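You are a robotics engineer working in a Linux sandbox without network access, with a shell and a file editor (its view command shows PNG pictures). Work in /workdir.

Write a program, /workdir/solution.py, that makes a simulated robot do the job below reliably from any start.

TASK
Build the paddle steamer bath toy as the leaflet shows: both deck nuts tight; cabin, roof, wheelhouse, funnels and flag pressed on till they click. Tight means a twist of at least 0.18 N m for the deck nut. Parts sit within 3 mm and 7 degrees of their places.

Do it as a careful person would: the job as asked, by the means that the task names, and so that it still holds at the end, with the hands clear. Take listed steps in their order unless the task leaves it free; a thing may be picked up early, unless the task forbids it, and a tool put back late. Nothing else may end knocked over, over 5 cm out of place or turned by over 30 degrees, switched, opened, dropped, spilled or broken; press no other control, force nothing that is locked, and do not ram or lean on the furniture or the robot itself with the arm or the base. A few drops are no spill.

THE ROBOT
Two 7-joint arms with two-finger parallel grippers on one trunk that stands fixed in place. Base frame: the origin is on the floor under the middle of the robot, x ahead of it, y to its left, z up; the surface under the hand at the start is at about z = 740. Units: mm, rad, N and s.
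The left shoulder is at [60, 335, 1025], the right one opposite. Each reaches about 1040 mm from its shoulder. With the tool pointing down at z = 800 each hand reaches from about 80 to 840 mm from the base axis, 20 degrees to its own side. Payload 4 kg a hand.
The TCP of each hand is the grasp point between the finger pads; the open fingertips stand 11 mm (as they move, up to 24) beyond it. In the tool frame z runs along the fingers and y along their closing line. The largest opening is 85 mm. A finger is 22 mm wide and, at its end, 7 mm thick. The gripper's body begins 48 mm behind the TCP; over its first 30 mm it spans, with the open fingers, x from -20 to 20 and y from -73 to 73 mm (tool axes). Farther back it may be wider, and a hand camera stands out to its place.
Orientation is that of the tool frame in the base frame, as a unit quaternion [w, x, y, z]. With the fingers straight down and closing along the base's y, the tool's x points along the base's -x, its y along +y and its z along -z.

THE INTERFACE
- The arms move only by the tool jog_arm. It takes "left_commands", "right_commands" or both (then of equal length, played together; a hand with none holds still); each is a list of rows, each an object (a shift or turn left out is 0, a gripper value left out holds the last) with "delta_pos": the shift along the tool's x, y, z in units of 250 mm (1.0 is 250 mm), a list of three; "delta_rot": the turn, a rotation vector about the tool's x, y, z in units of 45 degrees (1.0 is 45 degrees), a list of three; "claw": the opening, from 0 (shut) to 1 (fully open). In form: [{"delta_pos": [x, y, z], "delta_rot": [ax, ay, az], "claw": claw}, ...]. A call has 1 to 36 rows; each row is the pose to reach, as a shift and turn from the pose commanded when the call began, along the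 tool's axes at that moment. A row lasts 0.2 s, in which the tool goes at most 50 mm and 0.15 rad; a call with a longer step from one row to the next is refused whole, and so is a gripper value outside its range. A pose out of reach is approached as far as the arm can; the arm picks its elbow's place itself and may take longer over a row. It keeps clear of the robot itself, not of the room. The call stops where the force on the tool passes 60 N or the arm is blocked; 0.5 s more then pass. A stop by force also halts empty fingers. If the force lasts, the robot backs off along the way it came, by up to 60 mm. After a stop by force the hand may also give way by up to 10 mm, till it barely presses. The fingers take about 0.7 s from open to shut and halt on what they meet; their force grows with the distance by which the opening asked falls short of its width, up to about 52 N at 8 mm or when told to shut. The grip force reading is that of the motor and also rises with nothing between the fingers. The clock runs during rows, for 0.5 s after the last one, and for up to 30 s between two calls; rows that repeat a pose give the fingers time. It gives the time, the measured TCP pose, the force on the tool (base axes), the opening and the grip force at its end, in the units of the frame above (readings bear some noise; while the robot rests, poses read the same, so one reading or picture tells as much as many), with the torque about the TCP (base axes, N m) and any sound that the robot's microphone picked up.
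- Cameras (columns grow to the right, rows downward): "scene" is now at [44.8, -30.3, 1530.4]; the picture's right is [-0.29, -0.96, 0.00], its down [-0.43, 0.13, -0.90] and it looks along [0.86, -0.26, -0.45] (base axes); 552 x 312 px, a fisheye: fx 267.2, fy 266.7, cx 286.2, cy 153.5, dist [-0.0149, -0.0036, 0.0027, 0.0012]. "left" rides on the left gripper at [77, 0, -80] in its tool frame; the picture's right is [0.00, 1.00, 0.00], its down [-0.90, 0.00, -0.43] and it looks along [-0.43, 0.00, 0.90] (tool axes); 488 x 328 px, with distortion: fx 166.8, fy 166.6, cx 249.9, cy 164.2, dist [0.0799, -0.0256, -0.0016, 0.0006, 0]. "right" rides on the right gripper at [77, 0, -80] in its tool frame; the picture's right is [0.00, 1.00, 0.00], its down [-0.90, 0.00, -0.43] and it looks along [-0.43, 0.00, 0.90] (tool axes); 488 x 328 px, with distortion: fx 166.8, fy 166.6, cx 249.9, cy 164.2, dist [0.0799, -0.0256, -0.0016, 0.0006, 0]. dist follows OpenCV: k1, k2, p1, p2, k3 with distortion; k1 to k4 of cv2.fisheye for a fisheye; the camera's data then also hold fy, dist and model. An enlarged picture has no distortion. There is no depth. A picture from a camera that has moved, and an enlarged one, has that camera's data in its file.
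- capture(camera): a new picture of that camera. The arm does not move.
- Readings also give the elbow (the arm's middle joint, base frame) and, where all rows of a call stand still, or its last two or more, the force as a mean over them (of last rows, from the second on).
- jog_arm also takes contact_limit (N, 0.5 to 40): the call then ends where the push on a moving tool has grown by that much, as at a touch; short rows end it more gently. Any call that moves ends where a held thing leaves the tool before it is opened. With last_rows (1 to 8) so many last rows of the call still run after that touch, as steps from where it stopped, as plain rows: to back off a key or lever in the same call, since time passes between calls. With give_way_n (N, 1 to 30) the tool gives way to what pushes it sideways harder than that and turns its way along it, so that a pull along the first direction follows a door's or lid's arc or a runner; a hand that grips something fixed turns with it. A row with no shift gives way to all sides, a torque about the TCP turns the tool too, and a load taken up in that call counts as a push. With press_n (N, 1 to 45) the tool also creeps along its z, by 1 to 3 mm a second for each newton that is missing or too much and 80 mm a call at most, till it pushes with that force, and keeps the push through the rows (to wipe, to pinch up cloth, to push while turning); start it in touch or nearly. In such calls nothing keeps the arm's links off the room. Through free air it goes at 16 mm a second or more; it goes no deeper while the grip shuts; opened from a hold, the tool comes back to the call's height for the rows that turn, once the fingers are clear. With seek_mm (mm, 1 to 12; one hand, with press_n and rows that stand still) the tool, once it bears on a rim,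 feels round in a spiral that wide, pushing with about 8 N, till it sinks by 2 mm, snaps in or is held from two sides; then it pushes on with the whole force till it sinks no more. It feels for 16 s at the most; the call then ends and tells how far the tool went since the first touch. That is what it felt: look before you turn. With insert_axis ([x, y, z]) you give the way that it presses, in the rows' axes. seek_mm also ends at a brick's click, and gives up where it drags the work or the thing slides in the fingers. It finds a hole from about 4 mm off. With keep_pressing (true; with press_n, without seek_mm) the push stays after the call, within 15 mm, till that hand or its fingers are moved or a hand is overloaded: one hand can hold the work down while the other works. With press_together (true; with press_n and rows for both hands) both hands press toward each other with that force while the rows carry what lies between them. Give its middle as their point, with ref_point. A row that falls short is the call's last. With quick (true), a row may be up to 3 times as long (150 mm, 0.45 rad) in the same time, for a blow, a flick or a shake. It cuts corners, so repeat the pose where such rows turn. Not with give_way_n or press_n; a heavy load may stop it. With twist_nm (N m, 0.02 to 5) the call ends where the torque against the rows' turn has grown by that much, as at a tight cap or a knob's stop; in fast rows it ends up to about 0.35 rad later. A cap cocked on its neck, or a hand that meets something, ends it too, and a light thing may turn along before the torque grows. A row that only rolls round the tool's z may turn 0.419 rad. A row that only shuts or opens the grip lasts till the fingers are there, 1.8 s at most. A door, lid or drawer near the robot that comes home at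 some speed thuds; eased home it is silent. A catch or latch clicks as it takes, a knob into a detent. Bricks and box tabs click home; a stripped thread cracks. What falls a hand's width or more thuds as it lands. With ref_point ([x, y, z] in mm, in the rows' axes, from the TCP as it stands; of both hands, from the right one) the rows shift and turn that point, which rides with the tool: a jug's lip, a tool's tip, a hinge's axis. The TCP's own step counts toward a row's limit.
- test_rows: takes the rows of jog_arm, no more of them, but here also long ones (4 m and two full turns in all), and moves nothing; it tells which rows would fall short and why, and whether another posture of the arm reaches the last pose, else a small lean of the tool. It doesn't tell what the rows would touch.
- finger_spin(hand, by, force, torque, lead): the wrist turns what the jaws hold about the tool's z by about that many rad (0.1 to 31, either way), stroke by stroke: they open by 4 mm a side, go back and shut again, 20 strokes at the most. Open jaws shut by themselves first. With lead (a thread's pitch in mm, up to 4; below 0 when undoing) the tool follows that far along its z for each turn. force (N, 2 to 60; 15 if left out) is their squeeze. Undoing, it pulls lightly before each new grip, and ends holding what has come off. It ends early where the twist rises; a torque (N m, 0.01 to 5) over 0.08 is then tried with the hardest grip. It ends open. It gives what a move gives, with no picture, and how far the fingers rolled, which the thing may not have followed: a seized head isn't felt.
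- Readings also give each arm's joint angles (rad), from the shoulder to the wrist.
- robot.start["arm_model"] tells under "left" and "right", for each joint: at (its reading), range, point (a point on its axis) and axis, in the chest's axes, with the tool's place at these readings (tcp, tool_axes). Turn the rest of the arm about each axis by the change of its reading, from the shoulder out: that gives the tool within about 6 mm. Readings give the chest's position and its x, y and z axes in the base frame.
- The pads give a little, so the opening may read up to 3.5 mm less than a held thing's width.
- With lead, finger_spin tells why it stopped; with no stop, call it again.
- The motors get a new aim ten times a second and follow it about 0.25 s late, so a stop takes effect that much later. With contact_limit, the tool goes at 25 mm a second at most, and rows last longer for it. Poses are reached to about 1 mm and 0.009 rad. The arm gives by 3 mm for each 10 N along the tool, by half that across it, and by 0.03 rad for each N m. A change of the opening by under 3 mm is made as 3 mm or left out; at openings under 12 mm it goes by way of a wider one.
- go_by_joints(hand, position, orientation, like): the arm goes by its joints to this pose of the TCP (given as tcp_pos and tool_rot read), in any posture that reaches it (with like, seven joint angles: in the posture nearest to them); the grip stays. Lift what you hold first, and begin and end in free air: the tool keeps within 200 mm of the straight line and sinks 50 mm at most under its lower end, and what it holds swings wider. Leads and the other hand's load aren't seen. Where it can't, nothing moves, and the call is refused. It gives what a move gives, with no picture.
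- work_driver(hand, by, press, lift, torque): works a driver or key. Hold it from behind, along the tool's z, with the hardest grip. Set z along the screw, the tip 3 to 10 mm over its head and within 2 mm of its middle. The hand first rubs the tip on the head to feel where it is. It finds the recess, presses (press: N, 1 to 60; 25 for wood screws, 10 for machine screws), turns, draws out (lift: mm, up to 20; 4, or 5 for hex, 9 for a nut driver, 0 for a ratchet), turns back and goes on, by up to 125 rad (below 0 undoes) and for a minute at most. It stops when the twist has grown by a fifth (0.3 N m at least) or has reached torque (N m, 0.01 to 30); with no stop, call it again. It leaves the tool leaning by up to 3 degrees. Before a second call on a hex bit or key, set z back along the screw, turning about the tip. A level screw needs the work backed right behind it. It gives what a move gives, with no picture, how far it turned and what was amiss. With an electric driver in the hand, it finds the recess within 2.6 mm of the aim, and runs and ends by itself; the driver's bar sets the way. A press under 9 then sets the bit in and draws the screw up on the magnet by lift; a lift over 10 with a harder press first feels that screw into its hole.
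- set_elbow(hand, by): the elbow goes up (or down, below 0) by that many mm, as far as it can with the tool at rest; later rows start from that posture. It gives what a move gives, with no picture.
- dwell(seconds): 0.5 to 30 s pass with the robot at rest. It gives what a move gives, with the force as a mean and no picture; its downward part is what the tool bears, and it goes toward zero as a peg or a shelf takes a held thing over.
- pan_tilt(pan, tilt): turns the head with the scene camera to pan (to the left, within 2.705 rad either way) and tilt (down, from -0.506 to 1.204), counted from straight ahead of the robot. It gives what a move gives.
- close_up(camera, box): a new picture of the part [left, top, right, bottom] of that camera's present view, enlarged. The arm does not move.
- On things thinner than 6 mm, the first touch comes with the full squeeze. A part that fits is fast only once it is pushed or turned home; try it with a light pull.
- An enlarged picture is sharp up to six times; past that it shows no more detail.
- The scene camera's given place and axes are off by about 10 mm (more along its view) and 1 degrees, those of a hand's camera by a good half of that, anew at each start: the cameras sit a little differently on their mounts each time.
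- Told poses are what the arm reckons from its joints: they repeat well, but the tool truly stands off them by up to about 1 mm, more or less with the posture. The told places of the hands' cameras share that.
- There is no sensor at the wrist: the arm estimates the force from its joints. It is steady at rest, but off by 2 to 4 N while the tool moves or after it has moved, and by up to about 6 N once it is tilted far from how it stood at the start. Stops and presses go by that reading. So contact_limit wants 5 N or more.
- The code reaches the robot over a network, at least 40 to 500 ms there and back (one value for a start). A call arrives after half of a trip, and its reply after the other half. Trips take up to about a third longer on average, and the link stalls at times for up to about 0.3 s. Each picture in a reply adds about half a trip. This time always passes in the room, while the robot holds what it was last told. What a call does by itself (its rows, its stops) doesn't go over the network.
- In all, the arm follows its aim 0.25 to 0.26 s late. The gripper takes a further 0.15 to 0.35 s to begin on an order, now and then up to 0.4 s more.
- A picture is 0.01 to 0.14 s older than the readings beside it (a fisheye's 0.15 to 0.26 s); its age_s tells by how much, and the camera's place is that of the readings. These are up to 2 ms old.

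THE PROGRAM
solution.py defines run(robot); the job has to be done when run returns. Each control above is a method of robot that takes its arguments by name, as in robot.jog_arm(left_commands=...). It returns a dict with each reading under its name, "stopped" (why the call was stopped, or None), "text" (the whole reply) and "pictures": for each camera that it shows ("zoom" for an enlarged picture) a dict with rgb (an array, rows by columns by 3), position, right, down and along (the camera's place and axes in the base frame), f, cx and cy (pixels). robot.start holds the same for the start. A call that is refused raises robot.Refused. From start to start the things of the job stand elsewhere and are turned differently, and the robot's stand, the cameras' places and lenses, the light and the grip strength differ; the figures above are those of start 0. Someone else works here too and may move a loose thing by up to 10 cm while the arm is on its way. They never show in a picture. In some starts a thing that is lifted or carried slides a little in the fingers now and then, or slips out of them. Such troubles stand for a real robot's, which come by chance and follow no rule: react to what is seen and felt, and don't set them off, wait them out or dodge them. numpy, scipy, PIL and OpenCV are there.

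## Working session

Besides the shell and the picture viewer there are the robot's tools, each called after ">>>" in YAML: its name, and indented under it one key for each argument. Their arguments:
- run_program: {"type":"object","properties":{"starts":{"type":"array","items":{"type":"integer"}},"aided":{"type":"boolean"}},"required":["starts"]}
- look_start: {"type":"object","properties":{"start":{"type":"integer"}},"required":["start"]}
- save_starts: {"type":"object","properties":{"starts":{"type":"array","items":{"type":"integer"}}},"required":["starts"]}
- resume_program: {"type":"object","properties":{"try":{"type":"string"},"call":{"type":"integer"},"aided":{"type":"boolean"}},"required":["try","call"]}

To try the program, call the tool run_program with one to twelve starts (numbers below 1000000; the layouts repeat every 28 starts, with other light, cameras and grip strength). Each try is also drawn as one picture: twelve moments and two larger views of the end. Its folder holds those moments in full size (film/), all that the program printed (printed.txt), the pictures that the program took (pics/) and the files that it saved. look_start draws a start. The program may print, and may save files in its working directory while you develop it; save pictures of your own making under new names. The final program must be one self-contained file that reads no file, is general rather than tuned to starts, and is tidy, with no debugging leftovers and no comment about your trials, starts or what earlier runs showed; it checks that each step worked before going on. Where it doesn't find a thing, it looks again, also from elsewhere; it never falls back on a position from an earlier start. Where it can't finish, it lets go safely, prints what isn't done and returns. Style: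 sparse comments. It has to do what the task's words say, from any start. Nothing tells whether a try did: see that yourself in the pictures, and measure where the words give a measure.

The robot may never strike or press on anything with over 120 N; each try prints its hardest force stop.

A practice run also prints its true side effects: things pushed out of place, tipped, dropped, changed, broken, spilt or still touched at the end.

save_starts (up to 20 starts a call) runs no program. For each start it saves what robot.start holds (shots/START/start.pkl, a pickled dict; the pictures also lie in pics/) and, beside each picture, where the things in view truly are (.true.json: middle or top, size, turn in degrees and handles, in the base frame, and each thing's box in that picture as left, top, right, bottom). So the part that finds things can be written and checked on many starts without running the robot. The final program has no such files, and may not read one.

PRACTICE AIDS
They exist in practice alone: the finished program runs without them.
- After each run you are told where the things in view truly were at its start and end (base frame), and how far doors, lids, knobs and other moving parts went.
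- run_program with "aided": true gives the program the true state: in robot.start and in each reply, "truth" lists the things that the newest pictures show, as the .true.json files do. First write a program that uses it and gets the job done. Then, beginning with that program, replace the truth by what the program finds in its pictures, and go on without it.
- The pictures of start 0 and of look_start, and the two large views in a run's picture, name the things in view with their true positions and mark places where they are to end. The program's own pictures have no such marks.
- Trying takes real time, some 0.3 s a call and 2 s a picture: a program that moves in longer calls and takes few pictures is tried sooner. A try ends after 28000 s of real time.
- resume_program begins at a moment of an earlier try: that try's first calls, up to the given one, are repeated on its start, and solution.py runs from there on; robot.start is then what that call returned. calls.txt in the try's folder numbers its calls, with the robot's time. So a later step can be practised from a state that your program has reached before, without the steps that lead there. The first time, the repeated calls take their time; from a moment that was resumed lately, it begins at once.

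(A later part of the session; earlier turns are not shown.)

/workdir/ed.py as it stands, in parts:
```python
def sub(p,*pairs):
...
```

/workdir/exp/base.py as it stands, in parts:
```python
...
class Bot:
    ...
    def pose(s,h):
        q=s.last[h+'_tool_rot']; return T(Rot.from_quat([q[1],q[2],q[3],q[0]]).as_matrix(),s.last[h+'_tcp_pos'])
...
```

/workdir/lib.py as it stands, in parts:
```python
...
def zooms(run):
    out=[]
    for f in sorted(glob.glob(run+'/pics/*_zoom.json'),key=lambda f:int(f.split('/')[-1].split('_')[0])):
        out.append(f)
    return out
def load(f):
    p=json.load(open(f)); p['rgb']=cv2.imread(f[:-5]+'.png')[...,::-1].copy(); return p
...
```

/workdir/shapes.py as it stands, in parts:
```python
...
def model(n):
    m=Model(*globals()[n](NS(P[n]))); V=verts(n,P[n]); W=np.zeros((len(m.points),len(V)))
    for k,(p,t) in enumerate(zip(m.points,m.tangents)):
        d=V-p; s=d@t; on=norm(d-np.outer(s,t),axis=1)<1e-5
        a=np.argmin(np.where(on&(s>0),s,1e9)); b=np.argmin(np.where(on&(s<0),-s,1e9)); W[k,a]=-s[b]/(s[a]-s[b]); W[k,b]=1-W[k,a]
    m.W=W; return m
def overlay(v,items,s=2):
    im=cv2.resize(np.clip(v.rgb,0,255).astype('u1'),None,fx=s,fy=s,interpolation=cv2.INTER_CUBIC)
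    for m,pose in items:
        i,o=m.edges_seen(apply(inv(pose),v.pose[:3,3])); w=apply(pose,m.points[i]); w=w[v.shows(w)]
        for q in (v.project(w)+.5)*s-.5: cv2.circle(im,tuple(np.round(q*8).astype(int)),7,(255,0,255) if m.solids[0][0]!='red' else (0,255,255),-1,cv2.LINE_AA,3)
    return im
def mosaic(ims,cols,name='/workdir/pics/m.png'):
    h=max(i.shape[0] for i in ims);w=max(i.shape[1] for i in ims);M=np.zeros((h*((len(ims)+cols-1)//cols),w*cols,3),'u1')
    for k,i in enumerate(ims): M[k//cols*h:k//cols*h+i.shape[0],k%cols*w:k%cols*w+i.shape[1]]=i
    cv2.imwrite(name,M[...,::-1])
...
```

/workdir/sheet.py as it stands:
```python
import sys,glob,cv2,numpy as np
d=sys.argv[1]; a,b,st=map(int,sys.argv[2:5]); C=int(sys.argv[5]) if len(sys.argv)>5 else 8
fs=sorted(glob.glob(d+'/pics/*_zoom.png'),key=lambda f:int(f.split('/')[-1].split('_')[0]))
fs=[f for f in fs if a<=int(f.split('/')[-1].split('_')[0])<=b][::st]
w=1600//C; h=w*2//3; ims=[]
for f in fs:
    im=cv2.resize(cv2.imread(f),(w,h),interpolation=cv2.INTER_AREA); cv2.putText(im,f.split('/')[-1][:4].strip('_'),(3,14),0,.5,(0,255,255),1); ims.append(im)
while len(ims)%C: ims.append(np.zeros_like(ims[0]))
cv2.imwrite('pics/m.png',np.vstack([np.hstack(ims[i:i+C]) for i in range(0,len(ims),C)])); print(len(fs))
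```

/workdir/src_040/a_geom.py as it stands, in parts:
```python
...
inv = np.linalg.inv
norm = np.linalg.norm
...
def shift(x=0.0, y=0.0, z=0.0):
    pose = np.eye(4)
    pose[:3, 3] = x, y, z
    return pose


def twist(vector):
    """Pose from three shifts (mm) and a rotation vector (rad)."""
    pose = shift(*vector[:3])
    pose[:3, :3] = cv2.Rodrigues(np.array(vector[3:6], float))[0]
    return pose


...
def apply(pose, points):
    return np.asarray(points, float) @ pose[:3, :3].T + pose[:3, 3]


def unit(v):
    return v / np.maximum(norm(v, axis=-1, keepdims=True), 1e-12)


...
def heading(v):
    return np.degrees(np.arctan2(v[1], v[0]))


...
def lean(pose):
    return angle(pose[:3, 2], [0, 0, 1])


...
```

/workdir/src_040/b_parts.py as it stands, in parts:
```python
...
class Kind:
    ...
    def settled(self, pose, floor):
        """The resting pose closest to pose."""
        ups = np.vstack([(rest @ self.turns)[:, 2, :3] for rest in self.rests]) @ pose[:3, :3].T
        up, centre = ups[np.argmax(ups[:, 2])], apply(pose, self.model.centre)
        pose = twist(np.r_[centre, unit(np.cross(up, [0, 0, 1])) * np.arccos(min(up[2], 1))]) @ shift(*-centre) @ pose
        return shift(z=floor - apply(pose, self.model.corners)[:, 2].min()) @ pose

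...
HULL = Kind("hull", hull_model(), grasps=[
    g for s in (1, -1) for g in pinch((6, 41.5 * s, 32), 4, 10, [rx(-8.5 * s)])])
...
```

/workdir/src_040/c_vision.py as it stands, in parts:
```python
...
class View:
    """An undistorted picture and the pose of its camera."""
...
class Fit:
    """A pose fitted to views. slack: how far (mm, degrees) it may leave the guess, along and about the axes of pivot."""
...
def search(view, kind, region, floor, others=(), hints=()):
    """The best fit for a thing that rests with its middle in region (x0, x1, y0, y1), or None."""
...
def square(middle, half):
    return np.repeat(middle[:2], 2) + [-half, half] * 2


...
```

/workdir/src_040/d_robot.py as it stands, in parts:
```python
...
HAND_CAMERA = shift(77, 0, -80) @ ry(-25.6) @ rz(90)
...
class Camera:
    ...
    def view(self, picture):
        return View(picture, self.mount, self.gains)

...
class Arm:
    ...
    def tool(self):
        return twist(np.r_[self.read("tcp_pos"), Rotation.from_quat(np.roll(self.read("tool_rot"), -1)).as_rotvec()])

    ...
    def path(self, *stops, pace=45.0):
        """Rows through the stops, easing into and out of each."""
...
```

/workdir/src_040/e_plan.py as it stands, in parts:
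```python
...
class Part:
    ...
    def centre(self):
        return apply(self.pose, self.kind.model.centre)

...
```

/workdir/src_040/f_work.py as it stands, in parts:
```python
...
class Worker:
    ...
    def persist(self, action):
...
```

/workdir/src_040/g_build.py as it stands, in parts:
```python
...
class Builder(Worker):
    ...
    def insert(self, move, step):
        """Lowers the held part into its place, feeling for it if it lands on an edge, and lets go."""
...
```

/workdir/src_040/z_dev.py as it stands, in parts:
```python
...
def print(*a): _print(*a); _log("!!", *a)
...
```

View /workdir/pics/m1.png

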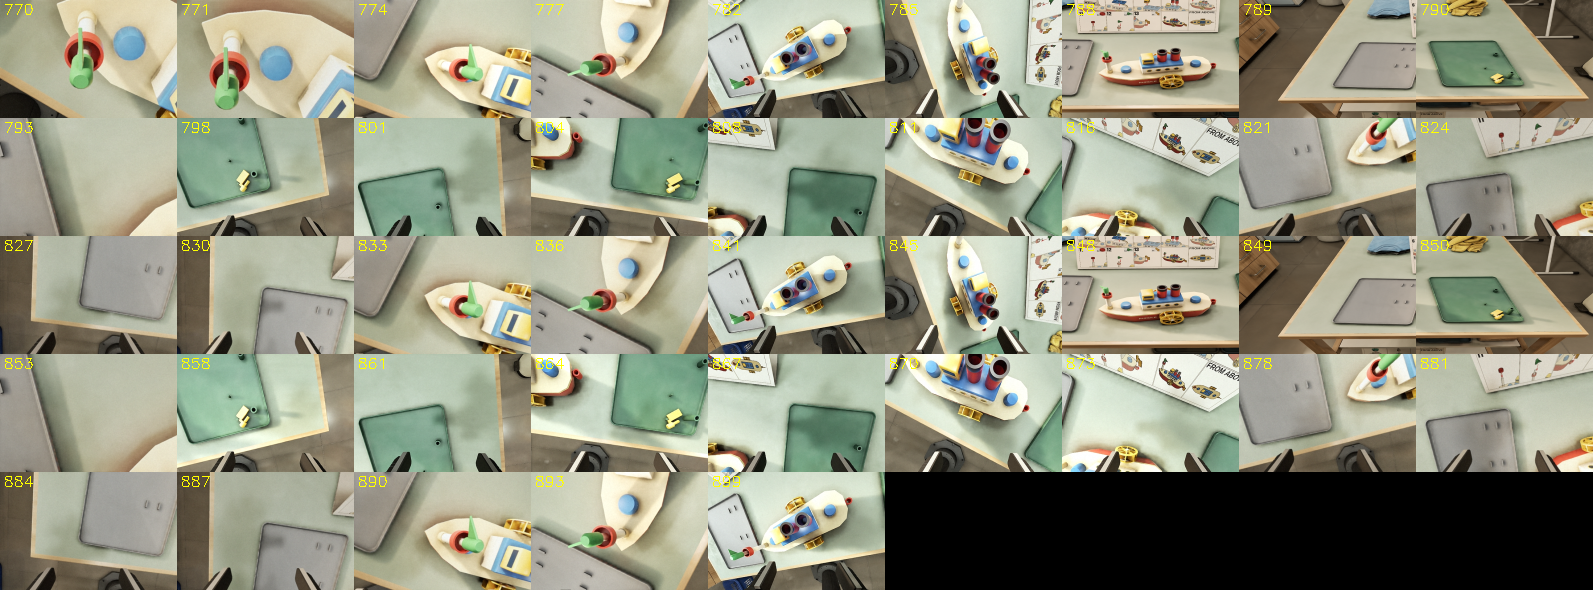

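View /workdir/pics/m.png

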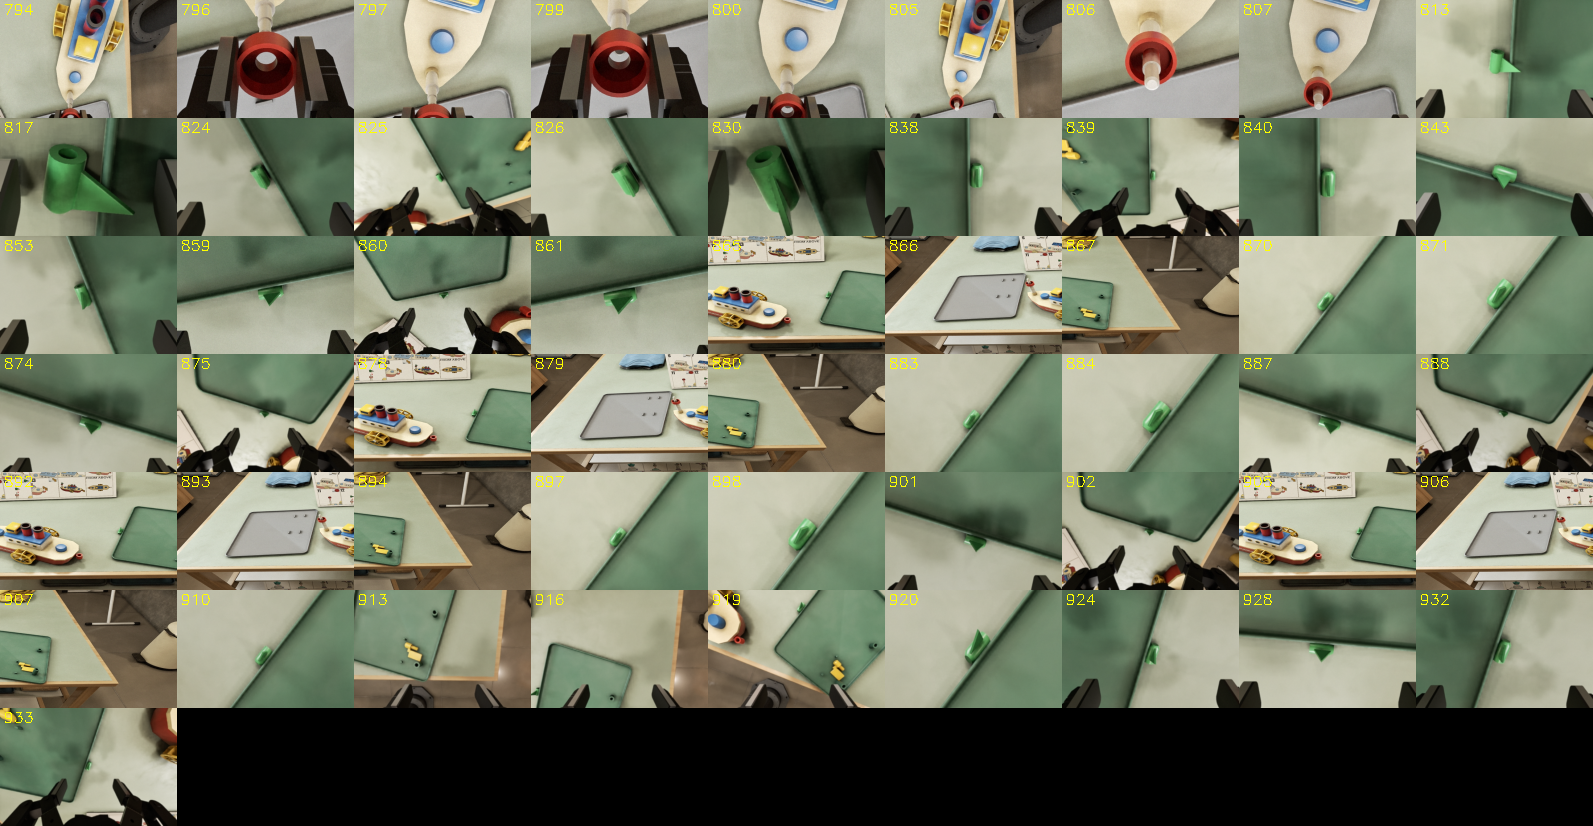

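```bash
cd /workdir && cat lib.py; cat src/z_dev.py; cat ed.py; cat runs/043_start427/pics/006_zoom.json; echo; cat runs/043_start427/pics/000_left.json; echo; python3 - <<'E'
import json,glob
for s in (313,341):
    for f in glob.glob(f'/workdir/shots/{s}/pics/*scene.true.json'):
        t=json.load(open(f)); t=t if isinstance(t,list) else t.get('things',t)
        print(s,[x for x in t if 'flag' in str(x)])
E
```

```text
import glob,pickle,json,sys,time,os
os.environ['OPENBLAS_NUM_THREADS']='1'
for _f in sorted(glob.glob('/workdir/src/[a-y]_*.py')): exec(compile(open(_f).read(),_f,'exec'))
np.set_printoptions(precision=2,suppress=True,linewidth=200)
def overlay(v,items,s=2,others=()):
    im=cv2.resize(np.clip(v.rgb,0,255).astype('u1'),None,fx=s,fy=s,interpolation=cv2.INTER_CUBIC)
    for m,pose in items:
        i,o=m.edges_seen(apply(inv(pose),v.pose[:3,3])); w=apply(pose,m.points[i]); w=w[v.shows(w,others)]
        for q in (v.project(w)+.5)*s-.5: cv2.circle(im,tuple(np.round(q*8).astype(int)),6,(255,0,255) if m.solids[0][0]!='red' else (0,255,255),-1,cv2.LINE_AA,3)
    return im
def mosaic(ims,cols,name='/workdir/pics/m.png'):
    h=max(i.shape[0] for i in ims);w=max(i.shape[1] for i in ims);M=np.zeros((h*((len(ims)+cols-1)//cols),w*cols,3),'u1')
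    for k,i in enumerate(ims): M[k//cols*h:k//cols*h+i.shape[0],k%cols*w:k%cols*w+i.shape[1]]=i
    cv2.imwrite(name,M[...,::-1])
def truth(layout):
    seen={}
    for c in ['scene','left','right']:
        for t in json.load(open(f'/workdir/shots/{layout%28}/pics/000_{c}.true.json'))['things']:
            if 'centre' in t: seen[(t['name'],tuple(t['centre']))]=t
    return list(seen.values())
def zooms(run):
    out=[]
    for f in sorted(glob.glob(run+'/pics/*_zoom.json'),key=lambda f:int(f.split('/')[-1].split('_')[0])):
        out.append(f)
    return out
def load(f):
    p=json.load(open(f)); p['rgb']=cv2.imread(f[:-5]+'.png')[...,::-1].copy(); return p
def note(*a): pass
def pano(run):
    if os.path.exists(run+'/survey.pkl'):
        T=pickle.load(open(run+'/survey.pkl','rb'))['tiles']; return stitch([T[1],T[0],T[2]],1150)
    return stitch([load(f) for f in zooms(run)[:3]],1150)
def mk(d):
    m=Model.__new__(Model); m.__dict__=dict(d); m.__dict__.setdefault('cores',m.points); m.__dict__.setdefault('fillets',0*m.points[:,:1]); return m
class Run:
    def __init__(s,run):
        s.run=glob.glob('/workdir/runs/*'+run)[-1] if not os.path.exists(run) else run; s.fits=pickle.load(open(s.run+'/log.pkl','rb'))['fits']; s.z=zooms(s.run)
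    def view(s,src):
        v=View(pano(s.run) if src[0] is None else stitch([load(s.z[i]) for i in src[0]],1150) if isinstance(src[0],list) else load(s.z[src[0]]),src[1],src[2]); v.blockers=[(mk(m),p) for m,p in src[3]]; v.tool=v.told@inv(HAND_CAMERA); return v
    def fit(s,i):
        f=dict(s.fits[i]); f['model']=mk(f['model']); f['others']=[(mk(m),p) for m,p in f['others']]; f['views']=[s.view(x) for x in f['views']]; return f
class R0: start=dict(pictures=dict(left=0,right=0,scene=0),left_tcp_pos=[250,520,1000],right_tcp_pos=[250,-520,1000],left_tool_rot=[0,0,1,0],right_tool_rot=[0,0,1,0],left_opening=85,right_opening=85)
def true_pose(kind,t):
    R=rz(t['yaw'])@(rx(90) if t['tilt']>45 or kind is AXLE else np.eye(4))
    return shift(*t['centre'])@R@shift(*-kind.model.centre)
def true_bench(k):
    w=Builder(R0); b=w.bench; tr=truth(k); last=lambda n:n.split()[-1]
    for t in tr:
        if 'tray' in t['name']: b.trays['grey' in t['name']].pose=shift(*t['centre'][:2],740)@rz(wrap(2*(t['yaw']+90))/2)
        if 'leaflet' in t['name']: b.leaflet.pose=shift(*t['centre'][:2],740)@rz(t['yaw']+90)@shift(-95)
        if 'hull' in t['name']: b.boat.pose=true_pose(HULL,t)
    if b.trays[0].pose is None: t=[t for t in tr if last(t['name'])=='mast'][0]; b.trays[0].pose=shift(*t['centre'][:2],740)@rz(t['yaw']+90)@shift(-40,88)
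    if b.trays[1].pose is None: b.trays[1].pose=shift(682,b.trays[0].pose[1,3]+645,740)
    mid=b.trays[0].pose[1,3]+320; b.area=np.array([504,1080,mid-586,mid+586])
    if b.leaflet.pose is None: b.leaflet.pose=shift(865,mid,740)
    for t in tr:
        p=next((p for p in b.loose if p.pose is None and last(p.kind.name)==last(t['name'])),None)
        if p:
            p.pose=true_pose(p.kind,t); s=p.kind.settled(p.pose,b.floor(p.centre))
            if abs(apply(s,p.kind.model.centre)[2]-t['centre'][2])<1.6 and not(p.kind is RUDDER and t['tilt']<45): p.pose=s
    return w


import pickle as _pickle, re as _re, traceback as _tb, time as _time, sys as _sys
TRIES = 4
_LOG = dict(fits=[], n=0, t=0.0, states=[])
_out = open("log.txt", "w"); _print = print
def _log(*a, **k): _print(*a, file=_out, flush=True)
def print(*a): _print(*a); _log("!!", *a)
def _fmt(x):
    if isinstance(x, np.ndarray) and x.shape == (4, 4):
        e = Rotation.from_matrix(x[:3, :3]).as_rotvec(degrees=True) if turn_between(x, np.eye(4)) < 15 else [heading(x[:3, 0]), lean(x), heading(x[:3, 2])]
        return "<%.1f %.1f %.1f %s %.1f %.1f %.1f>" % (*x[:3, 3], "r" if turn_between(x, np.eye(4)) < 15 else "h", *e)
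    if isinstance(x, (np.ndarray, list, tuple)): return "[" + " ".join(_fmt(v) for v in x) + "]"
    if isinstance(x, (float, np.floating)): return "%.2f" % x if abs(x) < 20 else "%.1f" % x
    return str(x)
def note(*a): _log("#%d" % (len(_LOG["fits"]) - 1), *map(_fmt, a))
_call = Link.__call__
def _dev_call(self, control, **a):
    r = _call(self, control, **a); _LOG["calls"] = _LOG.get("calls", 0) + 1
    if control == "close_up":
        r["pictures"]["zoom"]["index"] = _LOG["n"]; _LOG["n"] += 1; return r
    if control == "capture": return r
    h = a.get("hand") or ("left" if "left_commands" in a else "right")
    text = " | ".join(l for l in r["text"].split("\n") if l.strip() and not _re.match(r"(time|left_|right_|chest|head pan|truth|left joints allow|right joints allow)", l))
    if control == "test_rows":
        if "fall short" in text: _log("   test", text[:400])
        return r
    text = _re.sub(r"stopped in row (\d+) \(\w+ hand\): the force on the tool changed by as much as was asked[^|]*", r"TOUCH", text)
    _log("  c%d" % _LOG["calls"], control[:3], h[0], *[f"{k[:7]}={_fmt(v)}" for k, v in a.items() if "commands" not in k and k not in ("hand", "position", "orientation", "like", "insert_axis")],
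          "%.1f %.1f %.1f" % tuple(r[h + "_tcp_pos"]), "F %.0f %.0f %.0f" % tuple(r[h + "_wrist_force"]), "o", r[h + "_opening"], "%.0f" % r[h + "_gripper_force"], *(["q7", r[h + "_joint angles"][6]] if control == "finger_spin" else []), text[:520])
    return r
Link.__call__ = _dev_call
_view = View.__init__
def _dev_view(self, picture, mount=np.eye(4), gains=1.0):
    _view(self, picture, mount, gains); self.src = (picture.get("index"), mount, gains)
View.__init__ = _dev_view
_fit = Fit.__init__
def _dev_fit(self, model, guess, views, slack, reach=6.0, others=(), pivot=None):
    _fit(self, model, guess, views, slack, reach, others, pivot); self.guess = guess
    if _sys._getframe(1).f_code.co_name not in ("search", "<listcomp>", "<genexpr>", "attempt", "fit_fallen"): _keep(self, 2)
def _keep(self, depth=1):
    model, views, slack, reach, others, pivot = self.task; guess = self.guess
    _LOG["fits"].append(dict(by=_sys._getframe(depth).f_code.co_name, call=_LOG.get("calls"), model=model.__dict__, guess=guess, slack=slack, reach=reach, pivot=pivot, pose=self.pose, score=self.score, share=self.share,
                             others=[(m.__dict__, p) for m, p in others], views=[(*v.src, [(m.__dict__, p) for m, p in v.blockers]) for v in views]))
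Fit.__init__ = _dev_fit
_improved = Fit.improved
def _dev_improved(self, *a):
    f = _improved(self, *a)
    if f is not self and _sys._getframe(1).f_code.co_name not in ("improved", "<genexpr>"): _keep(f, 2)
    return f
Fit.improved = _dev_improved
_search = search
def search(*a):
    f = _search(*a)
    if f and _sys._getframe(1).f_code.co_name != "fit_fallen": _keep(f)
    return f
def _fallen(be, part, views, region, fit):
    _LOG.setdefault("fallen", []).append(dict(kind=part.kind.name, index=be.loose.index(part), built=len(be.built) - 1, region=region, area=be.area,
        fixed=[p.pose for p in [be.leaflet, be.boat, *be.trays]], loose=[(p.kind.name, p.pose) for p in be.loose],
        views=[(*v.src, [(m.__dict__, p) for m, p in v.blockers]) for v in views]))
    if fit: _keep(fit)
    note("FALLEN", part.kind.name, *([fit.score, fit.share, fit.pose] if fit else []))
_RESUME = globals().get("_RESUME")
def _cams(b): return [b.head] + [a.camera for a in b.arms]
def checkpoint(b, left):
    left -= 1
    if left > 15: return
    be = b.bench
    st = dict(left=left, berth=be.berth, catches=b.link.catches, call=_LOG.get("calls"), area=be.area, fixed=[p.pose for p in [be.leaflet, be.boat, *be.trays]], loose=[(p.kind.name, p.pose) for p in be.loose],
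              cams=[(c.mount, c.gains, {k: (v.shape if k == "rgb" else v) for k, v in c.lens.items()}) for c in _cams(b)])
    _LOG["states"].append(st); _log("CHECKPOINT", 14 - left, "call", _LOG.get("calls"), "t", b.link.state.get("time"))
def resumed(b, jobs):
    st = _RESUME
    if not st: return jobs
    be = b.bench; be.area = np.array(st["area"]); _LOG["calls"] = st["call"]
    for step in STEPS[:max(0, 14 - st["left"])]: be.attach(next(p for p in be.loose if p.kind is step.kind), step.place)
    for p, pose in zip([be.leaflet, be.boat, *be.trays] + be.loose, st["fixed"] + [q for _, q in st["loose"]]): p.pose = None if pose is None else np.array(pose)
    for c, (m, g, lens) in zip(_cams(b), st["cams"]): c.mount, c.gains, c.lens = np.array(m), np.array(g), dict(lens, rgb=np.zeros(lens["rgb"]))
    be.berth = st.get("berth", be.boat.pose)
    b.link.catches = st.get("catches", sum(s.fastening == "click" for s in STEPS[:max(0, 14 - st["left"])]))
    return jobs[-st["left"] - 1:]
_run = run
def run(robot):
    if _RESUME: robot.start["pictures"] = dict(left=0, right=0, scene=0)
    try: _run(robot)
    except Exception: _log(_tb.format_exc()); raise
    finally:
        _pickle.dump(_LOG, open("log.pkl", "wb")); import resource; _log("cpu", round(_time.process_time()), "MB", resource.getrusage(0).ru_maxrss // 1024)
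def sub(p,*pairs):
    import glob
    p=glob.glob('/workdir/src/'+p+'_*.py')[0] if len(p)==1 else p
    s=open(p).read()
    for a,b in zip(pairs[::2],pairs[1::2]):
        if isinstance(a,tuple):
            i=s.index(a[0]); j=s.index(a[1],i+1) if a[1] else len(s); s=s[:i]+b+s[j:]
        else:
            assert a in s,(p,a)
            s=s.replace(a,b)
    open(p,'w').write(s)
{"position": [33.2, 0.0, 1493.9], "right": [0.0003, -1.0, 0.0], "down": [-0.7392, -0.0003, -0.6735], "along": [0.6735, 0.0002, -0.7392], "f": 1183.8, "cx": 275.8, "cy": 275.8, "age_s": 0.221}
{"position": [378.4, 76.6, 1152.6], "right": [-0.0006, 1.0, 0.0002], "down": [0.9025, 0.0005, 0.4307], "along": [0.4307, 0.0005, -0.9025], "f": 166.8, "cx": 249.9, "cy": 164.2, "fy": 166.6, "dist": [0.0799, -0.0256, -0.0016, 0.0006, 0], "model": "radial", "age_s": 0.034}
313 [{'name': 'mast flag', 'centre': [687.0, -85.0, 750.0], 'size': [32.0, 12.0, 22.0], 'yaw': -98.0, 'tilt': 90, 'foot_top_z': [738.0, 762.0]}]
341 [{'name': 'mast flag', 'centre': [687.0, -85.0, 750.0], 'size': [32.0, 12.0, 22.0], 'yaw': -98.0, 'tilt': 90, 'foot_top_z': [738.0, 762.0]}]
```

```bash
cd /workdir && for d in runs/*_start*; do s=${d##*start}; [ $((s%28)) = 5 ] && echo -n "$d "; done; echo; f=runs/032_start201/log.txt; a=$(grep -n "CHECKPOINT 12" $f | cut -d: -f1); sed -n "$a,+32p" $f | cut -c1-170; grep -n "DEV" src/*.py | cut -c1-150 | wc -l; python3 - <<'E'
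import json,glob
for k in range(300,328):
    seen={}
    for f in glob.glob(f'/workdir/shots/{k}/pics/*.true.json'):
        for x in json.load(open(f))['things']:
            if 'centre' in x and ('flag' in x['name']): seen[x['name']]=(x['centre'][2],x['tilt'])
    print(k%28,*seen.values(),end='; ')
E
```

```text
runs/011_start33 runs/022_start89 runs/023_start117 runs/029_start89 runs/032_start201 runs/043_start425 
CHECKPOINT 12 call 693 t 1482.2
#403 ACTION bring flag 1482.2
#403 plan flag right False 13.15 24 38 38 [688.9 -69.0 766.7 -0.00 0.00 0.00 91.0] [620.9 -144.7 772.8 0.01 0.13 0.00 111.7]
  c695 jog l 290.7 591.2 959.5 F -1 -0 -1 o 84.8 0 
  c697 jog r 689.3 -70.2 815.0 F -0 -1 1 o 85.3 0 
#407 spot flag 0.74 0.79 <699.3 -77.6 745.9 h -90.5 99.1 178.1>
#409 refine flag 0.66 <699.1 -77.6 746.1 h -97.2 90.0 172.8> 0.73 <699.3 -77.6 746.0 h -91.0 99.3 178.0>
#409 plan flag right False 11.71 22 36 36 [689.0 -70.0 766.8 0.00 0.00 0.00 82.8] [618.8 -144.3 770.9 0.00 0.00 0.00 101.5]
  c699 jog r 689.3 -70.2 815.0 F -1 -1 1 o 36.4 0 
  c700 jog r 689.2 -71.1 800.7 F 0 0 3 o 36.4 0 
  c701 jog r contact=7 689.6 -72.1 765.4 F -0 -0 2 o 36.4 0 
#411 refine flag 0.72 <699.1 -76.8 747.5 h -97.2 90.0 172.8> 0.87 <699.1 -76.8 747.6 h -97.4 90.1 172.7>
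  c703 jog r 689.6 -72.1 765.4 F -0 -0 2 o 22.1 54 
#411 off <11.8 -0.3 4.5 h 0.6 32.1 -179.8>
  c704 jog r 689.1 -71.2 815.6 F -0 -0 0 o 22.1 55 
  c706 jog r 618.7 -144.3 821.0 F 1 0 0 o 22.1 55 
#412 hold 0.82 0.75 <0.1 0.1 0.0 r -0.3 -2.1 -0.1>
  c708 jog r 621.6 -157.2 793.4 F -1 0 1 o 22.1 54 
  c709 jog r contact=6 621.9 -156.4 769.1 F 0 0 4 o 22.1 54 TOUCH
  c710 jog r 621.9 -156.3 769.1 F 0 0 3 o 35.9 0 
  c711 jog r 621.8 -156.7 819.1 F -0 -1 0 o 35.9 0 
  c712 jog r 621.7 -156.7 819.0 F -0 -1 0 o 84.8 0 
#415 spot flag 0.90 1.00 <631.2 -146.7 750.0 h -78.0 90.0 -168.0>
#417 refine flag 0.90 <631.2 -146.7 750.1 h -78.0 90.0 -168.0> 0.89 <631.2 -146.7 749.7 h -78.0 90.0 -168.0>
#417 plan flag left True 6.75 12 26 26 [618.5 -144.8 772.2 -0.20 -0.04 -0.00 -168.0] [675.2 279.6 881.6 -1.56 -0.13 -0.00 -85.1]
  c715 jog r 289.1 -589.9 958.6 F 1 0 -0 o 84.8 0 
  c717 jog l 606.2 -117.2 847.1 F -2 3 -1 o 84.8 0 
  c718 jog l 619.6 -144.2 822.3 F -1 0 -0 o 84.8 0 
#420 spot flag 0.70 1.00 <631.7 -145.2 750.6 h -77.0 92.1 -167.4>
#422 refine flag 0.64 <631.7 -145.2 750.3 h -77.4 90.0 -167.4> 0.71 <631.9 -145.2 750.5 h -76.8 93.0 -167.5>
#422 plan flag left True 6.35 12 26 26 [619.0 -143.4 772.4 -0.19 -0.04 -0.00 -167.4] [675.2 279.6 881.6 -1.56 -0.13 -0.00 -85.1]
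  c720 jog l 619.6 -144.3 822.7 F -1 0 -0 o 26.0 0 
  c721 jog l 618.9 -145.0 807.4 F -2 0 -1 o 26.0 0 
24
20 (748.0, 90); 21 (748.0, 90); 22 (748.0, 90); 23 (748.0, 90); 24 (748.0, 90); 25 (748.0, 90); 26 (748.0, 90); 27 (748.0, 90); 0 (748.0, 90); 1 (748.0, 90); 2 (748.0, 90); 3 (748.0, 90); 4 (748.0, 90); 5 (750.0, 90); 6 (748.0, 90); 7 (744.0, 90); 8 (748.0, 90); 9 (748.0, 90); 10 (755.0, 0); 11 (755.0, 0); 12 (744.0, 90); 13 (748.0, 90); 14 (748.0, 90); 15 (748.0, 90); 16 (744.0, 90); 17 (748.0, 90); 18 (748.0, 90); 19 (744.0, 90); 
```

```bash
cd /workdir && cat > mock.py <<'E'
"""Replays the set-up phase of a final-build run from its stored pictures (ideal arm)."""
from lib import *
class Over(BaseException): pass
class Mock:
    class Refused(Exception): pass
    def __init__(s,run):
        s.run=run; s.z=zooms(run); s.k=0; s.n=0
        s.calls=[l.split()[-1] for l in open(run+'/calls.txt')]
        pics={c:load(f'{run}/pics/000_{c}.json') for c in ('scene','left','right')}
        s.tool={h:View(pics[h]).told@inv(HAND_CAMERA) for h in ('left','right')}; s.op=dict(left=85.,right=85.)
        s.start=dict(s.state(),pictures=pics)
    def state(s,text=''):
        d=dict(text=text,stopped=None)
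        for h,t in s.tool.items(): d.update({h+'_tcp_pos':t[:3,3].tolist(),h+'_tool_rot':np.roll(Rotation.from_matrix(t[:3,:3]).as_quat(),1).tolist(),h+'_opening':s.op[h],h+'_wrist_force':[0,0,0]})
        return d
    def pan_tilt(s,**a): return s.state()
    def test_rows(s,**a): return s.state()
    def go_by_joints(s,hand,position,orientation,like):
        s.tool[hand]=twist(np.r_[position,Rotation.from_quat(np.roll(orientation,-1)).as_rotvec()]); return s.state()
    def jog_arm(s,**a):
        if 'contact_limit' in a: raise Over
        for h in s.tool:
            if h+'_commands' in a:
                r=a[h+'_commands'][-1]; s.tool[h]=s.tool[h]@twist(np.r_[np.array(r['delta_pos'])*250,np.array(r['delta_rot'])*np.pi/4]); s.op[h]=85*r.get('claw',s.op[h]/85)
        return s.state()
    def close_up(s,camera,box):
        if s.k>=len(s.z): raise Over
        p=load(s.z[s.k]); p['name']=os.path.basename(s.z[s.k]).split('_')[0]; s.k+=1; s.last=p
        if (camera=='scene')!=(p['position'][2]>1400): print('out of step at',p['name']); raise Over
        if camera!='scene':
            e=norm((View(p).told@inv(HAND_CAMERA)-s.tool[camera])[:3,3])
            if e>40: print('  far off at',p['name'],round(e))
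        return dict(s.state(),pictures=dict(zoom=p))
def fmt(x):
    if isinstance(x,np.ndarray) and x.shape==(4,4): return '<%.1f %.1f %.1f h %.0f %.0f %.0f>'%(*x[:3,3],heading(x[:3,0]),lean(x),heading(x[:3,2]))
    return '%.2f'%x if isinstance(x,(float,np.floating)) else str(x)
def talk(*a): print(' ',*map(fmt,a))
def pic(run,n): return load(f'{run}/pics/{n:03d}_zoom.json')
E
cat > t_ready.py <<'E'
import lib; from mock import *
run=glob.glob('/workdir/runs/*'+sys.argv[1])[-1]
if len(sys.argv)>2: lib.note=talk
r=Mock(run); b=Builder(r)
try: b.persist(b.get_ready)
except Over: print('over')
for p in [b.bench.leaflet,b.bench.boat,*b.bench.trays,*b.bench.loose]: print(p.kind.name, None if p.pose is None else p.centre.round(),end='; ')
pickle.dump([(c.mount,c.gains) for c in [b.head]+[a.camera for a in b.arms]]+[[a.bracket for a in b.arms],[p.pose for p in [b.bench.leaflet,b.bench.boat,*b.bench.trays]],b.bench.area],open(run+'/cams.pkl','wb'))
E
grep -n "DEV" src/f_work.py | head -8 | cut -c1-170; (python3 t_ready.py 043_start427 v > o427.txt 2>&1 &) ; python3 t_ready.py 043_start422 v > o422.txt 2>&1; sleep 5; cut -c1-150 o427.txt | head -70; tail -1 o427.txt
```

```text
110:        note("mount", arm.name, arm.bracket[:3, 3], twist(v), shift(*v[6:9]) @ rz(v[9]), "rms", 2 * np.std(misfit(v)[:-7]), arm.camera.gains)  # DEV
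125:        note("head", self.head.mount, self.head.gains, fit.score)  # DEV
154:        note("spot", part.kind.name, *([fit.score, fit.share, fit.pose] if fit else []))  # DEV
176:        _fallen(self.bench, part, views, square(place, radius), fit)  # DEV
227:        note("refine", part.kind.name, flat.score, flat.pose, leaning.score, leaning.pose)  # DEV
237:            note("sight", fit.score, fit.share, fit.change, fit.pose)  # DEV
314:            note("plan", part.kind.name, arm.name, move.final, move.cost, move.grasp.width, move.opening, move.release, arm._chart(goal), arm._chart(move.target @ mov
338:        note("off", inv(tool) @ part.pose @ move.grasp.tool)  # DEV
  spot leaflet 0.83 1.00 <877.4 69.8 740.3 h 2 4 -48>
  spot hull 0.61 1.00 <692.5 38.8 740.2 h 178 2 163>
  spot hull 0.90 0.89 <684.9 34.6 737.2 h 178 1 106>
  spot hull 0.90 0.95 <683.5 32.2 735.6 h 178 0 -102>
  spot hull 0.84 1.00 <686.5 30.5 735.9 h 178 0 -12>
  mount right [ 76.76   0.34 -80.87] <-0.7 -1.7 -5.0 h 0 0 45> <685.0 32.4 740.0 h 178 0 0> rms 0.19 [0.96 1.01 1.05]
  spot hull 0.78 0.89 <685.8 30.3 736.7 h 177 1 -92>
  spot hull 0.88 0.93 <685.5 31.1 734.6 h 178 1 88>
  spot hull 0.86 1.00 <687.6 32.2 734.5 h 178 1 28>
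  mount left [ 77.48  -0.17 -80.03] <2.5 -0.3 -6.0 h -0 1 155> <685.5 31.3 740.0 h 177 0 0> rms 0.20 [0.95 1.   1.06]
  head <3.9 -13.8 -1.7 h 0 1 79> [0.97 1.01 1.06] 0.57
  spot leaflet 0.83 0.99 <864.7 61.0 741.1 h 3 6 -40>
  spot green tray 0.67 1.00 <687.2 -306.8 739.0 h -0 1 34>
  spot grey tray
  spot deck 0.14 1.00 <688.3 283.2 740.0 h -165 1 -116>
  spot paddle wheel axle 0.72 1.00 <734.8 277.3 768.5 h 179 90 2>
  spot cabin 0.63 1.00 <790.7 -256.3 743.9 h 90 2 -166>
  spot cabin roof 0.76 1.00 <707.3 -255.9 743.7 h -90 1 -139>
  spot mast 0.72 0.87 <726.8 -392.5 743.2 h 21 2 -61>
  spot ballast block 0.38 0.88 <784.0 239.2 753.0 h 3 3 -81>
  spot rudder 0.51 1.00 <1060.4 -424.8 774.2 h 52 5 95>
  spot funnel 0.62 1.00 <655.4 -355.6 756.1 h 164 90 -26>
  spot funnel 0.55 1.00 <605.4 -203.6 756.2 h 180 91 -2>
  spot wheelhouse 0.66 1.00 <794.8 -368.4 743.8 h 90 1 123>
  spot flag 0.32 1.00 <645.1 -145.1 746.2 h -27 91 -117>
  spot deck nut 0.84 1.00 <584.8 -143.4 740.0 h 1 0 -101>
  spot deck nut 0.81 1.00 <580.4 -225.4 744.0 h -0 1 -174>
  spot lookout basket 0.71 1.00 <592.6 -307.9 743.9 h 3 3 -47>
  spot deck 0.21 1.00 <459.6 311.6 740.1 h -90 0 169>
  spot ballast block 0.48 0.84 <787.7 240.9 752.8 h 2 1 -42>
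  spot ballast block 0.48 0.84 <787.6 240.7 752.8 h 2 1 -21>
  spot rudder 0.52 0.51 <1085.7 -410.4 775.4 h 109 8 109>
  spot rudder 0.56 0.51 <1085.5 -410.4 775.6 h 109 8 110>
  spot funnel 0.70 1.00 <604.2 -205.2 754.7 h 5 87 -2>
  spot funnel 0.71 1.00 <604.1 -205.3 754.8 h 14 88 -2>
  spot flag 0.51 1.00 <632.0 -160.8 745.8 h 88 89 -2>
  spot flag 0.51 1.00 <631.9 -161.0 745.8 h 89 89 -1>
  spot deck 0.30 0.90 <448.9 -518.2 740.0 h 90 0 94>
  spot deck
  spot deck 0.30 0.66 <448.7 -293.2 740.0 h 90 1 114>
  spot deck
  spot deck 0.33 0.94 <449.6 79.6 740.0 h 90 0 163>
  spot deck
  spot deck 0.68 0.83 <679.5 389.3 740.4 h 2 1 -117>
  spot deck 0.64 0.84 <679.1 388.8 740.8 h 2 1 -106>
leaflet [893.  60. 781.]; hull [677.  32. 770.]; green tray [ 687. -307.  744.]; grey tray None; deck [679. 389. 751.]; paddle wheel axle [735. 277. 7
leaflet [893.  60. 781.]; hull [677.  32. 770.]; green tray [ 687. -307.  744.]; grey tray None; deck [679. 389. 751.]; paddle wheel axle [735. 277. 768.]; cabin [ 790. -257.  762.]; cabin roof [ 707. -256.  754.]; mast [ 728. -394.  792.]; ballast block [788. 241. 753.]; rudder [1082. -401.  765.]; funnel [ 675. -365.  756.]; funnel [ 626. -206.  756.]; wheelhouse [ 795. -368.  757.]; flag [ 643. -151.  744.]; deck nut [ 585. -143.  748.]; deck nut [ 580. -225.  752.]; lookout basket [ 593. -308.  751.]; 
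```

```bash
cd /workdir && grep -v "spot leaflet" o422.txt | cut -c1-130 | head -34; python3 sheet.py runs/043_start422 5 60 1 8
```

```text
  spot hull 0.52 1.00 <693.7 30.8 739.6 h -23 4 160>
  spot hull 0.67 0.97 <668.5 14.9 739.0 h -24 1 95>
  spot hull 0.73 1.00 <669.0 13.0 738.5 h -24 0 -26>
  spot hull 0.72 0.96 <671.8 13.1 739.2 h -24 1 9>
  mount right [ 77.49   0.16 -79.12] <1.9 -0.1 -3.7 h 1 1 -156> <670.7 13.6 740.0 h -25 0 0> rms 1.95 [0.9  0.99 1.14]
Trying again: the views of the hull don't agree
  spot hull 0.52 1.00 <693.0 29.4 739.6 h -23 4 160>
  spot hull 0.66 0.99 <668.6 15.1 739.1 h -24 1 103>
  spot hull 0.66 1.00 <668.7 13.1 738.4 h -24 0 -28>
  spot hull 0.69 0.96 <671.9 12.7 739.0 h -24 1 7>
  mount right [ 76.39   0.12 -80.93] <2.1 -0.4 -3.9 h 1 1 -158> <670.8 13.5 740.0 h -25 0 0> rms 1.91 [0.9  1.   1.14]
Trying again: the views of the hull don't agree
  spot hull 0.52 1.00 <694.7 32.3 739.7 h -23 4 162>
  spot hull 0.57 0.97 <668.1 14.4 739.0 h -24 2 87>
  spot hull 0.66 1.00 <668.8 13.2 738.3 h -24 0 -10>
  spot hull 0.74 0.95 <671.8 13.1 739.0 h -24 1 10>
  mount right [ 77.21   0.31 -79.75] <-2.2 0.0 -3.0 h -1 0 -23> <669.2 14.8 740.0 h -22 0 0> rms 1.55 [0.89 0.99 1.13]
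Trying again: the views of the hull don't agree
  spot hull 0.51 1.00 <693.8 30.7 739.7 h -23 4 159>
  spot hull 0.59 0.98 <668.3 14.7 739.0 h -24 1 96>
  spot hull 0.79 1.00 <669.3 12.9 738.4 h -24 0 -28>
  spot hull 0.71 0.97 <671.9 12.9 739.1 h -24 1 7>
  mount right [ 76.86   0.21 -80.03] <2.1 1.9 -4.9 h -0 1 -137> <669.9 13.8 740.0 h -23 0 0> rms 1.93 [0.89 0.99 1.13]
Trying again: the views of the hull don't agree
  spot hull 0.52 1.00 <692.9 29.3 739.6 h -23 4 160>
  spot hull 0.53 0.99 <668.6 15.1 739.1 h -24 1 123>
  spot hull 0.72 1.00 <668.9 13.1 738.4 h -24 0 -33>
  spot hull 0.72 0.96 <671.9 13.0 739.0 h -24 1 4>
  mount right [ 76.84   0.17 -79.39] <1.5 1.6 -5.5 h -0 1 -140> <669.7 14.0 740.0 h -23 0 0> rms 2.06 [0.89 0.99 1.13]
Trying again: the views of the hull don't agree
  spot hull 0.52 1.00 <694.8 32.1 739.7 h -23 4 159>
  spot hull 0.61 0.96 <668.3 14.2 739.0 h -24 2 87>
  spot hull 0.73 1.00 <668.8 13.1 738.4 h -24 0 -23>
  spot hull 0.74 0.97 <672.0 13.2 739.1 h -24 1 5>
20
```

View /workdir/pics/m.png

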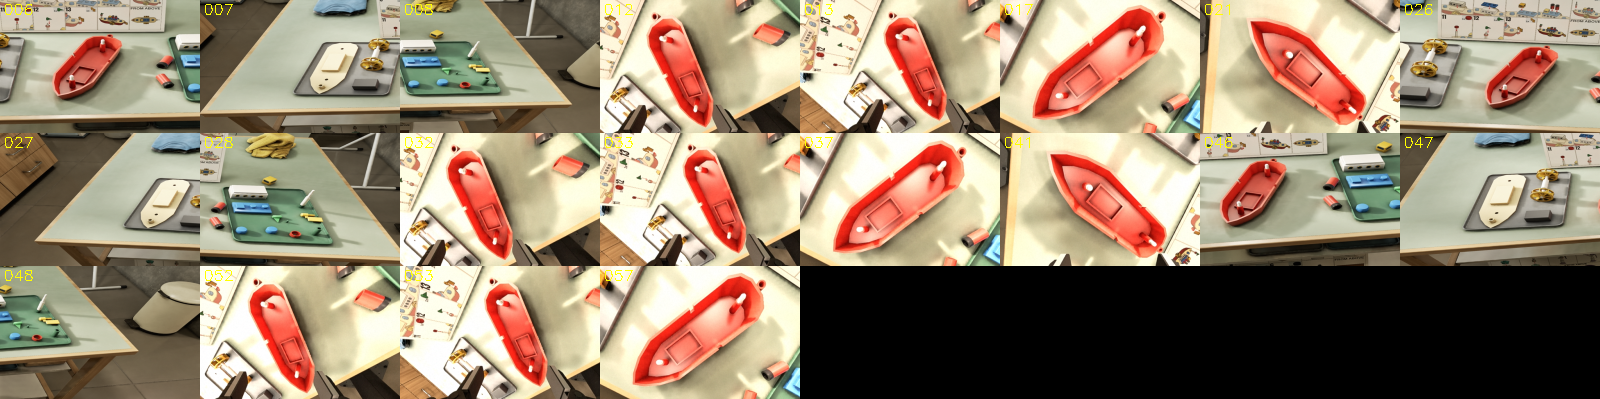

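```bash
cd /workdir && tail -n +35 o422.txt | grep "mount\|head" | cut -c1-140; cat > t_cal.py <<'E'
from mock import *
run='/workdir/runs/043_start422'
ims=[]
for n in (13,17,21):
    v=View(pic(run,n),gains=np.array([.9,.99,1.14]))
    f=search(v,HULL,square(np.array([675,13]),150),lambda _:740)
    ray=unit(apply(f.pose,HULL.model.centre)-v.pose[:3,3])
    fits=[Fit(HULL.model, shift(*depth * ray) @ pose, [v], (10, 10, 25, 2, 2, 2), 14, pivot=v.pose) for pose in (f.pose, HULL.settled(f.pose, 740)) for depth in (0, -14, 14)]
    for g in fits: talk(n,g.score,g.pose)
    g=max(fits,key=lambda f:f.score); ims.append(overlay(v,[(HULL.model,g.pose)],1))
mosaic(ims,3)
E
python3 t_cal.py
```

```text
  mount right [ 76.86  -0.73 -80.92] <-2.7 -1.7 -2.1 h 0 0 21> <670.0 14.5 740.0 h -24 0 0> rms 0.60 [0.88 0.98 1.12]
  mount left [ 77.14  -0.53 -78.45] <-1.9 -1.5 -2.3 h 0 1 51> <670.6 13.8 740.0 h -24 0 0> rms 0.18 [0.95 0.99 1.07]
  head <-8.6 8.3 20.4 h 1 2 21> [0.96 1.   1.05] 0.83
  13 0.67 <668.6 15.1 738.3 h -24 1 96>
  13 0.67 <668.6 15.1 738.4 h -24 1 96>
  13 0.67 <668.6 15.2 738.2 h -24 1 96>
  13 0.67 <668.7 15.2 738.1 h -24 1 97>
  13 0.67 <668.6 15.2 738.2 h -24 1 96>
  13 0.67 <668.7 15.3 738.0 h -24 1 96>
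  17 0.73 <669.1 13.1 738.3 h -24 0 -36>
  17 0.73 <669.1 13.1 738.4 h -24 0 -41>
  17 0.73 <669.1 13.1 738.3 h -24 0 -33>
  17 0.73 <669.1 13.1 738.3 h -24 0 -36>
  17 0.73 <669.1 13.1 738.3 h -24 0 -40>
  17 0.73 <669.1 13.1 738.3 h -24 0 -32>
  21 0.51 <673.8 11.0 734.1 h -23 1 132>
  21 0.72 <671.7 13.1 739.5 h -24 1 5>
  21 0.51 <673.8 10.9 734.0 h -23 1 129>
  21 0.52 <673.8 11.0 733.8 h -23 2 135>
  21 0.51 <673.8 11.1 733.9 h -23 1 138>
  21 0.52 <673.8 10.9 733.8 h -23 2 133>
```

View /workdir/pics/m.png

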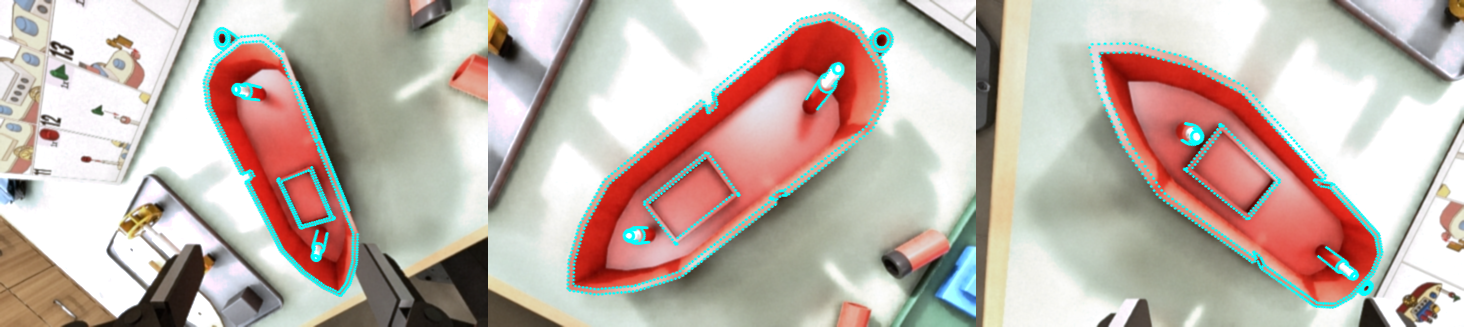

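```bash
cd /workdir
python3 - <<'E'
import sys; sys.path.insert(0,'/workdir')
from ed import sub
sub('f','''            fit = max((Fit(HULL.model, shift(*depth * ray) @ pose, [view], (10, 10, 25, 2, 2, 2), 14, pivot=view.pose)
                       for pose in (boat.pose, HULL.settled(boat.pose, bench.top)) for depth in (0, -14, 14)), key=lambda f: f.score)
''','''            fit = max((Fit(HULL.model, shift(*depth * ray) @ pose, [view], (10, 10, 25, 2, 2, 2), reach, pivot=view.pose)
                       for pose in (boat.pose, HULL.settled(boat.pose, bench.top))
                       for depth, reach in ((0, 3), (0, 14), (-14, 14), (14, 14))), key=lambda f: f.score)
''')
E
(python3 t_ready.py 043_start424 > o424.txt 2>&1 &) ; python3 t_ready.py 043_start425 > o425.txt 2>&1; python3 t_ready.py 043_start422 v 2>&1 | grep "mount\|Trying\|step" | head -3 | cut -c1-140; cat o424.txt o425.txt | cut -c1-200; python3 sheet.py runs/043_start424 735 772 1 8;  awk '$1>=690 && $1<=716' runs/043_start424/calls.txt | tr '\n' ';' | sed 's/_arm//g; s/_up//g; s/_rows//g; s/ s / /g'
```

```text
  mount right [ 77.49   0.16 -79.12] <-2.8 -2.1 -1.9 h 0 0 24> <670.2 14.5 740.0 h -24 0 0> rms 0.46 [0.9  0.99 1.14]
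out of step at 026
leaflet [908.  13. 782.]; hull [685.  -6. 770.]; green tray [ 685. -360.  746.]; grey tray [697. 295. 744.]; deck [696. 350. 754.]; paddle wheel axle [735. 235. 773.]; cabin [ 789. -309.  762.]; cabin
21
690 1424.5 close;691 1426.9 jog;692 1427.0 close;693 1427.3 close;694 1429.7 jog;695 1429.8 close;696 1430.0 close;697 1432.8 jog;698 1434.2 jog;699 1436.2 jog;700 1438.2 jog;701 1438.3 close;702 1439.1 close;703 1439.8 close;704 1440.5 close;705 1440.6 close;706 1441.2 test;707 1448.8 jog;708 1449.0 test;709 1454.6 jog;710 1454.7 close;711 1455.4 close;712 1459.3 close;713 1460.2 close;714 1460.4 close;715 1460.9 test;716 1463.3 jog;
```

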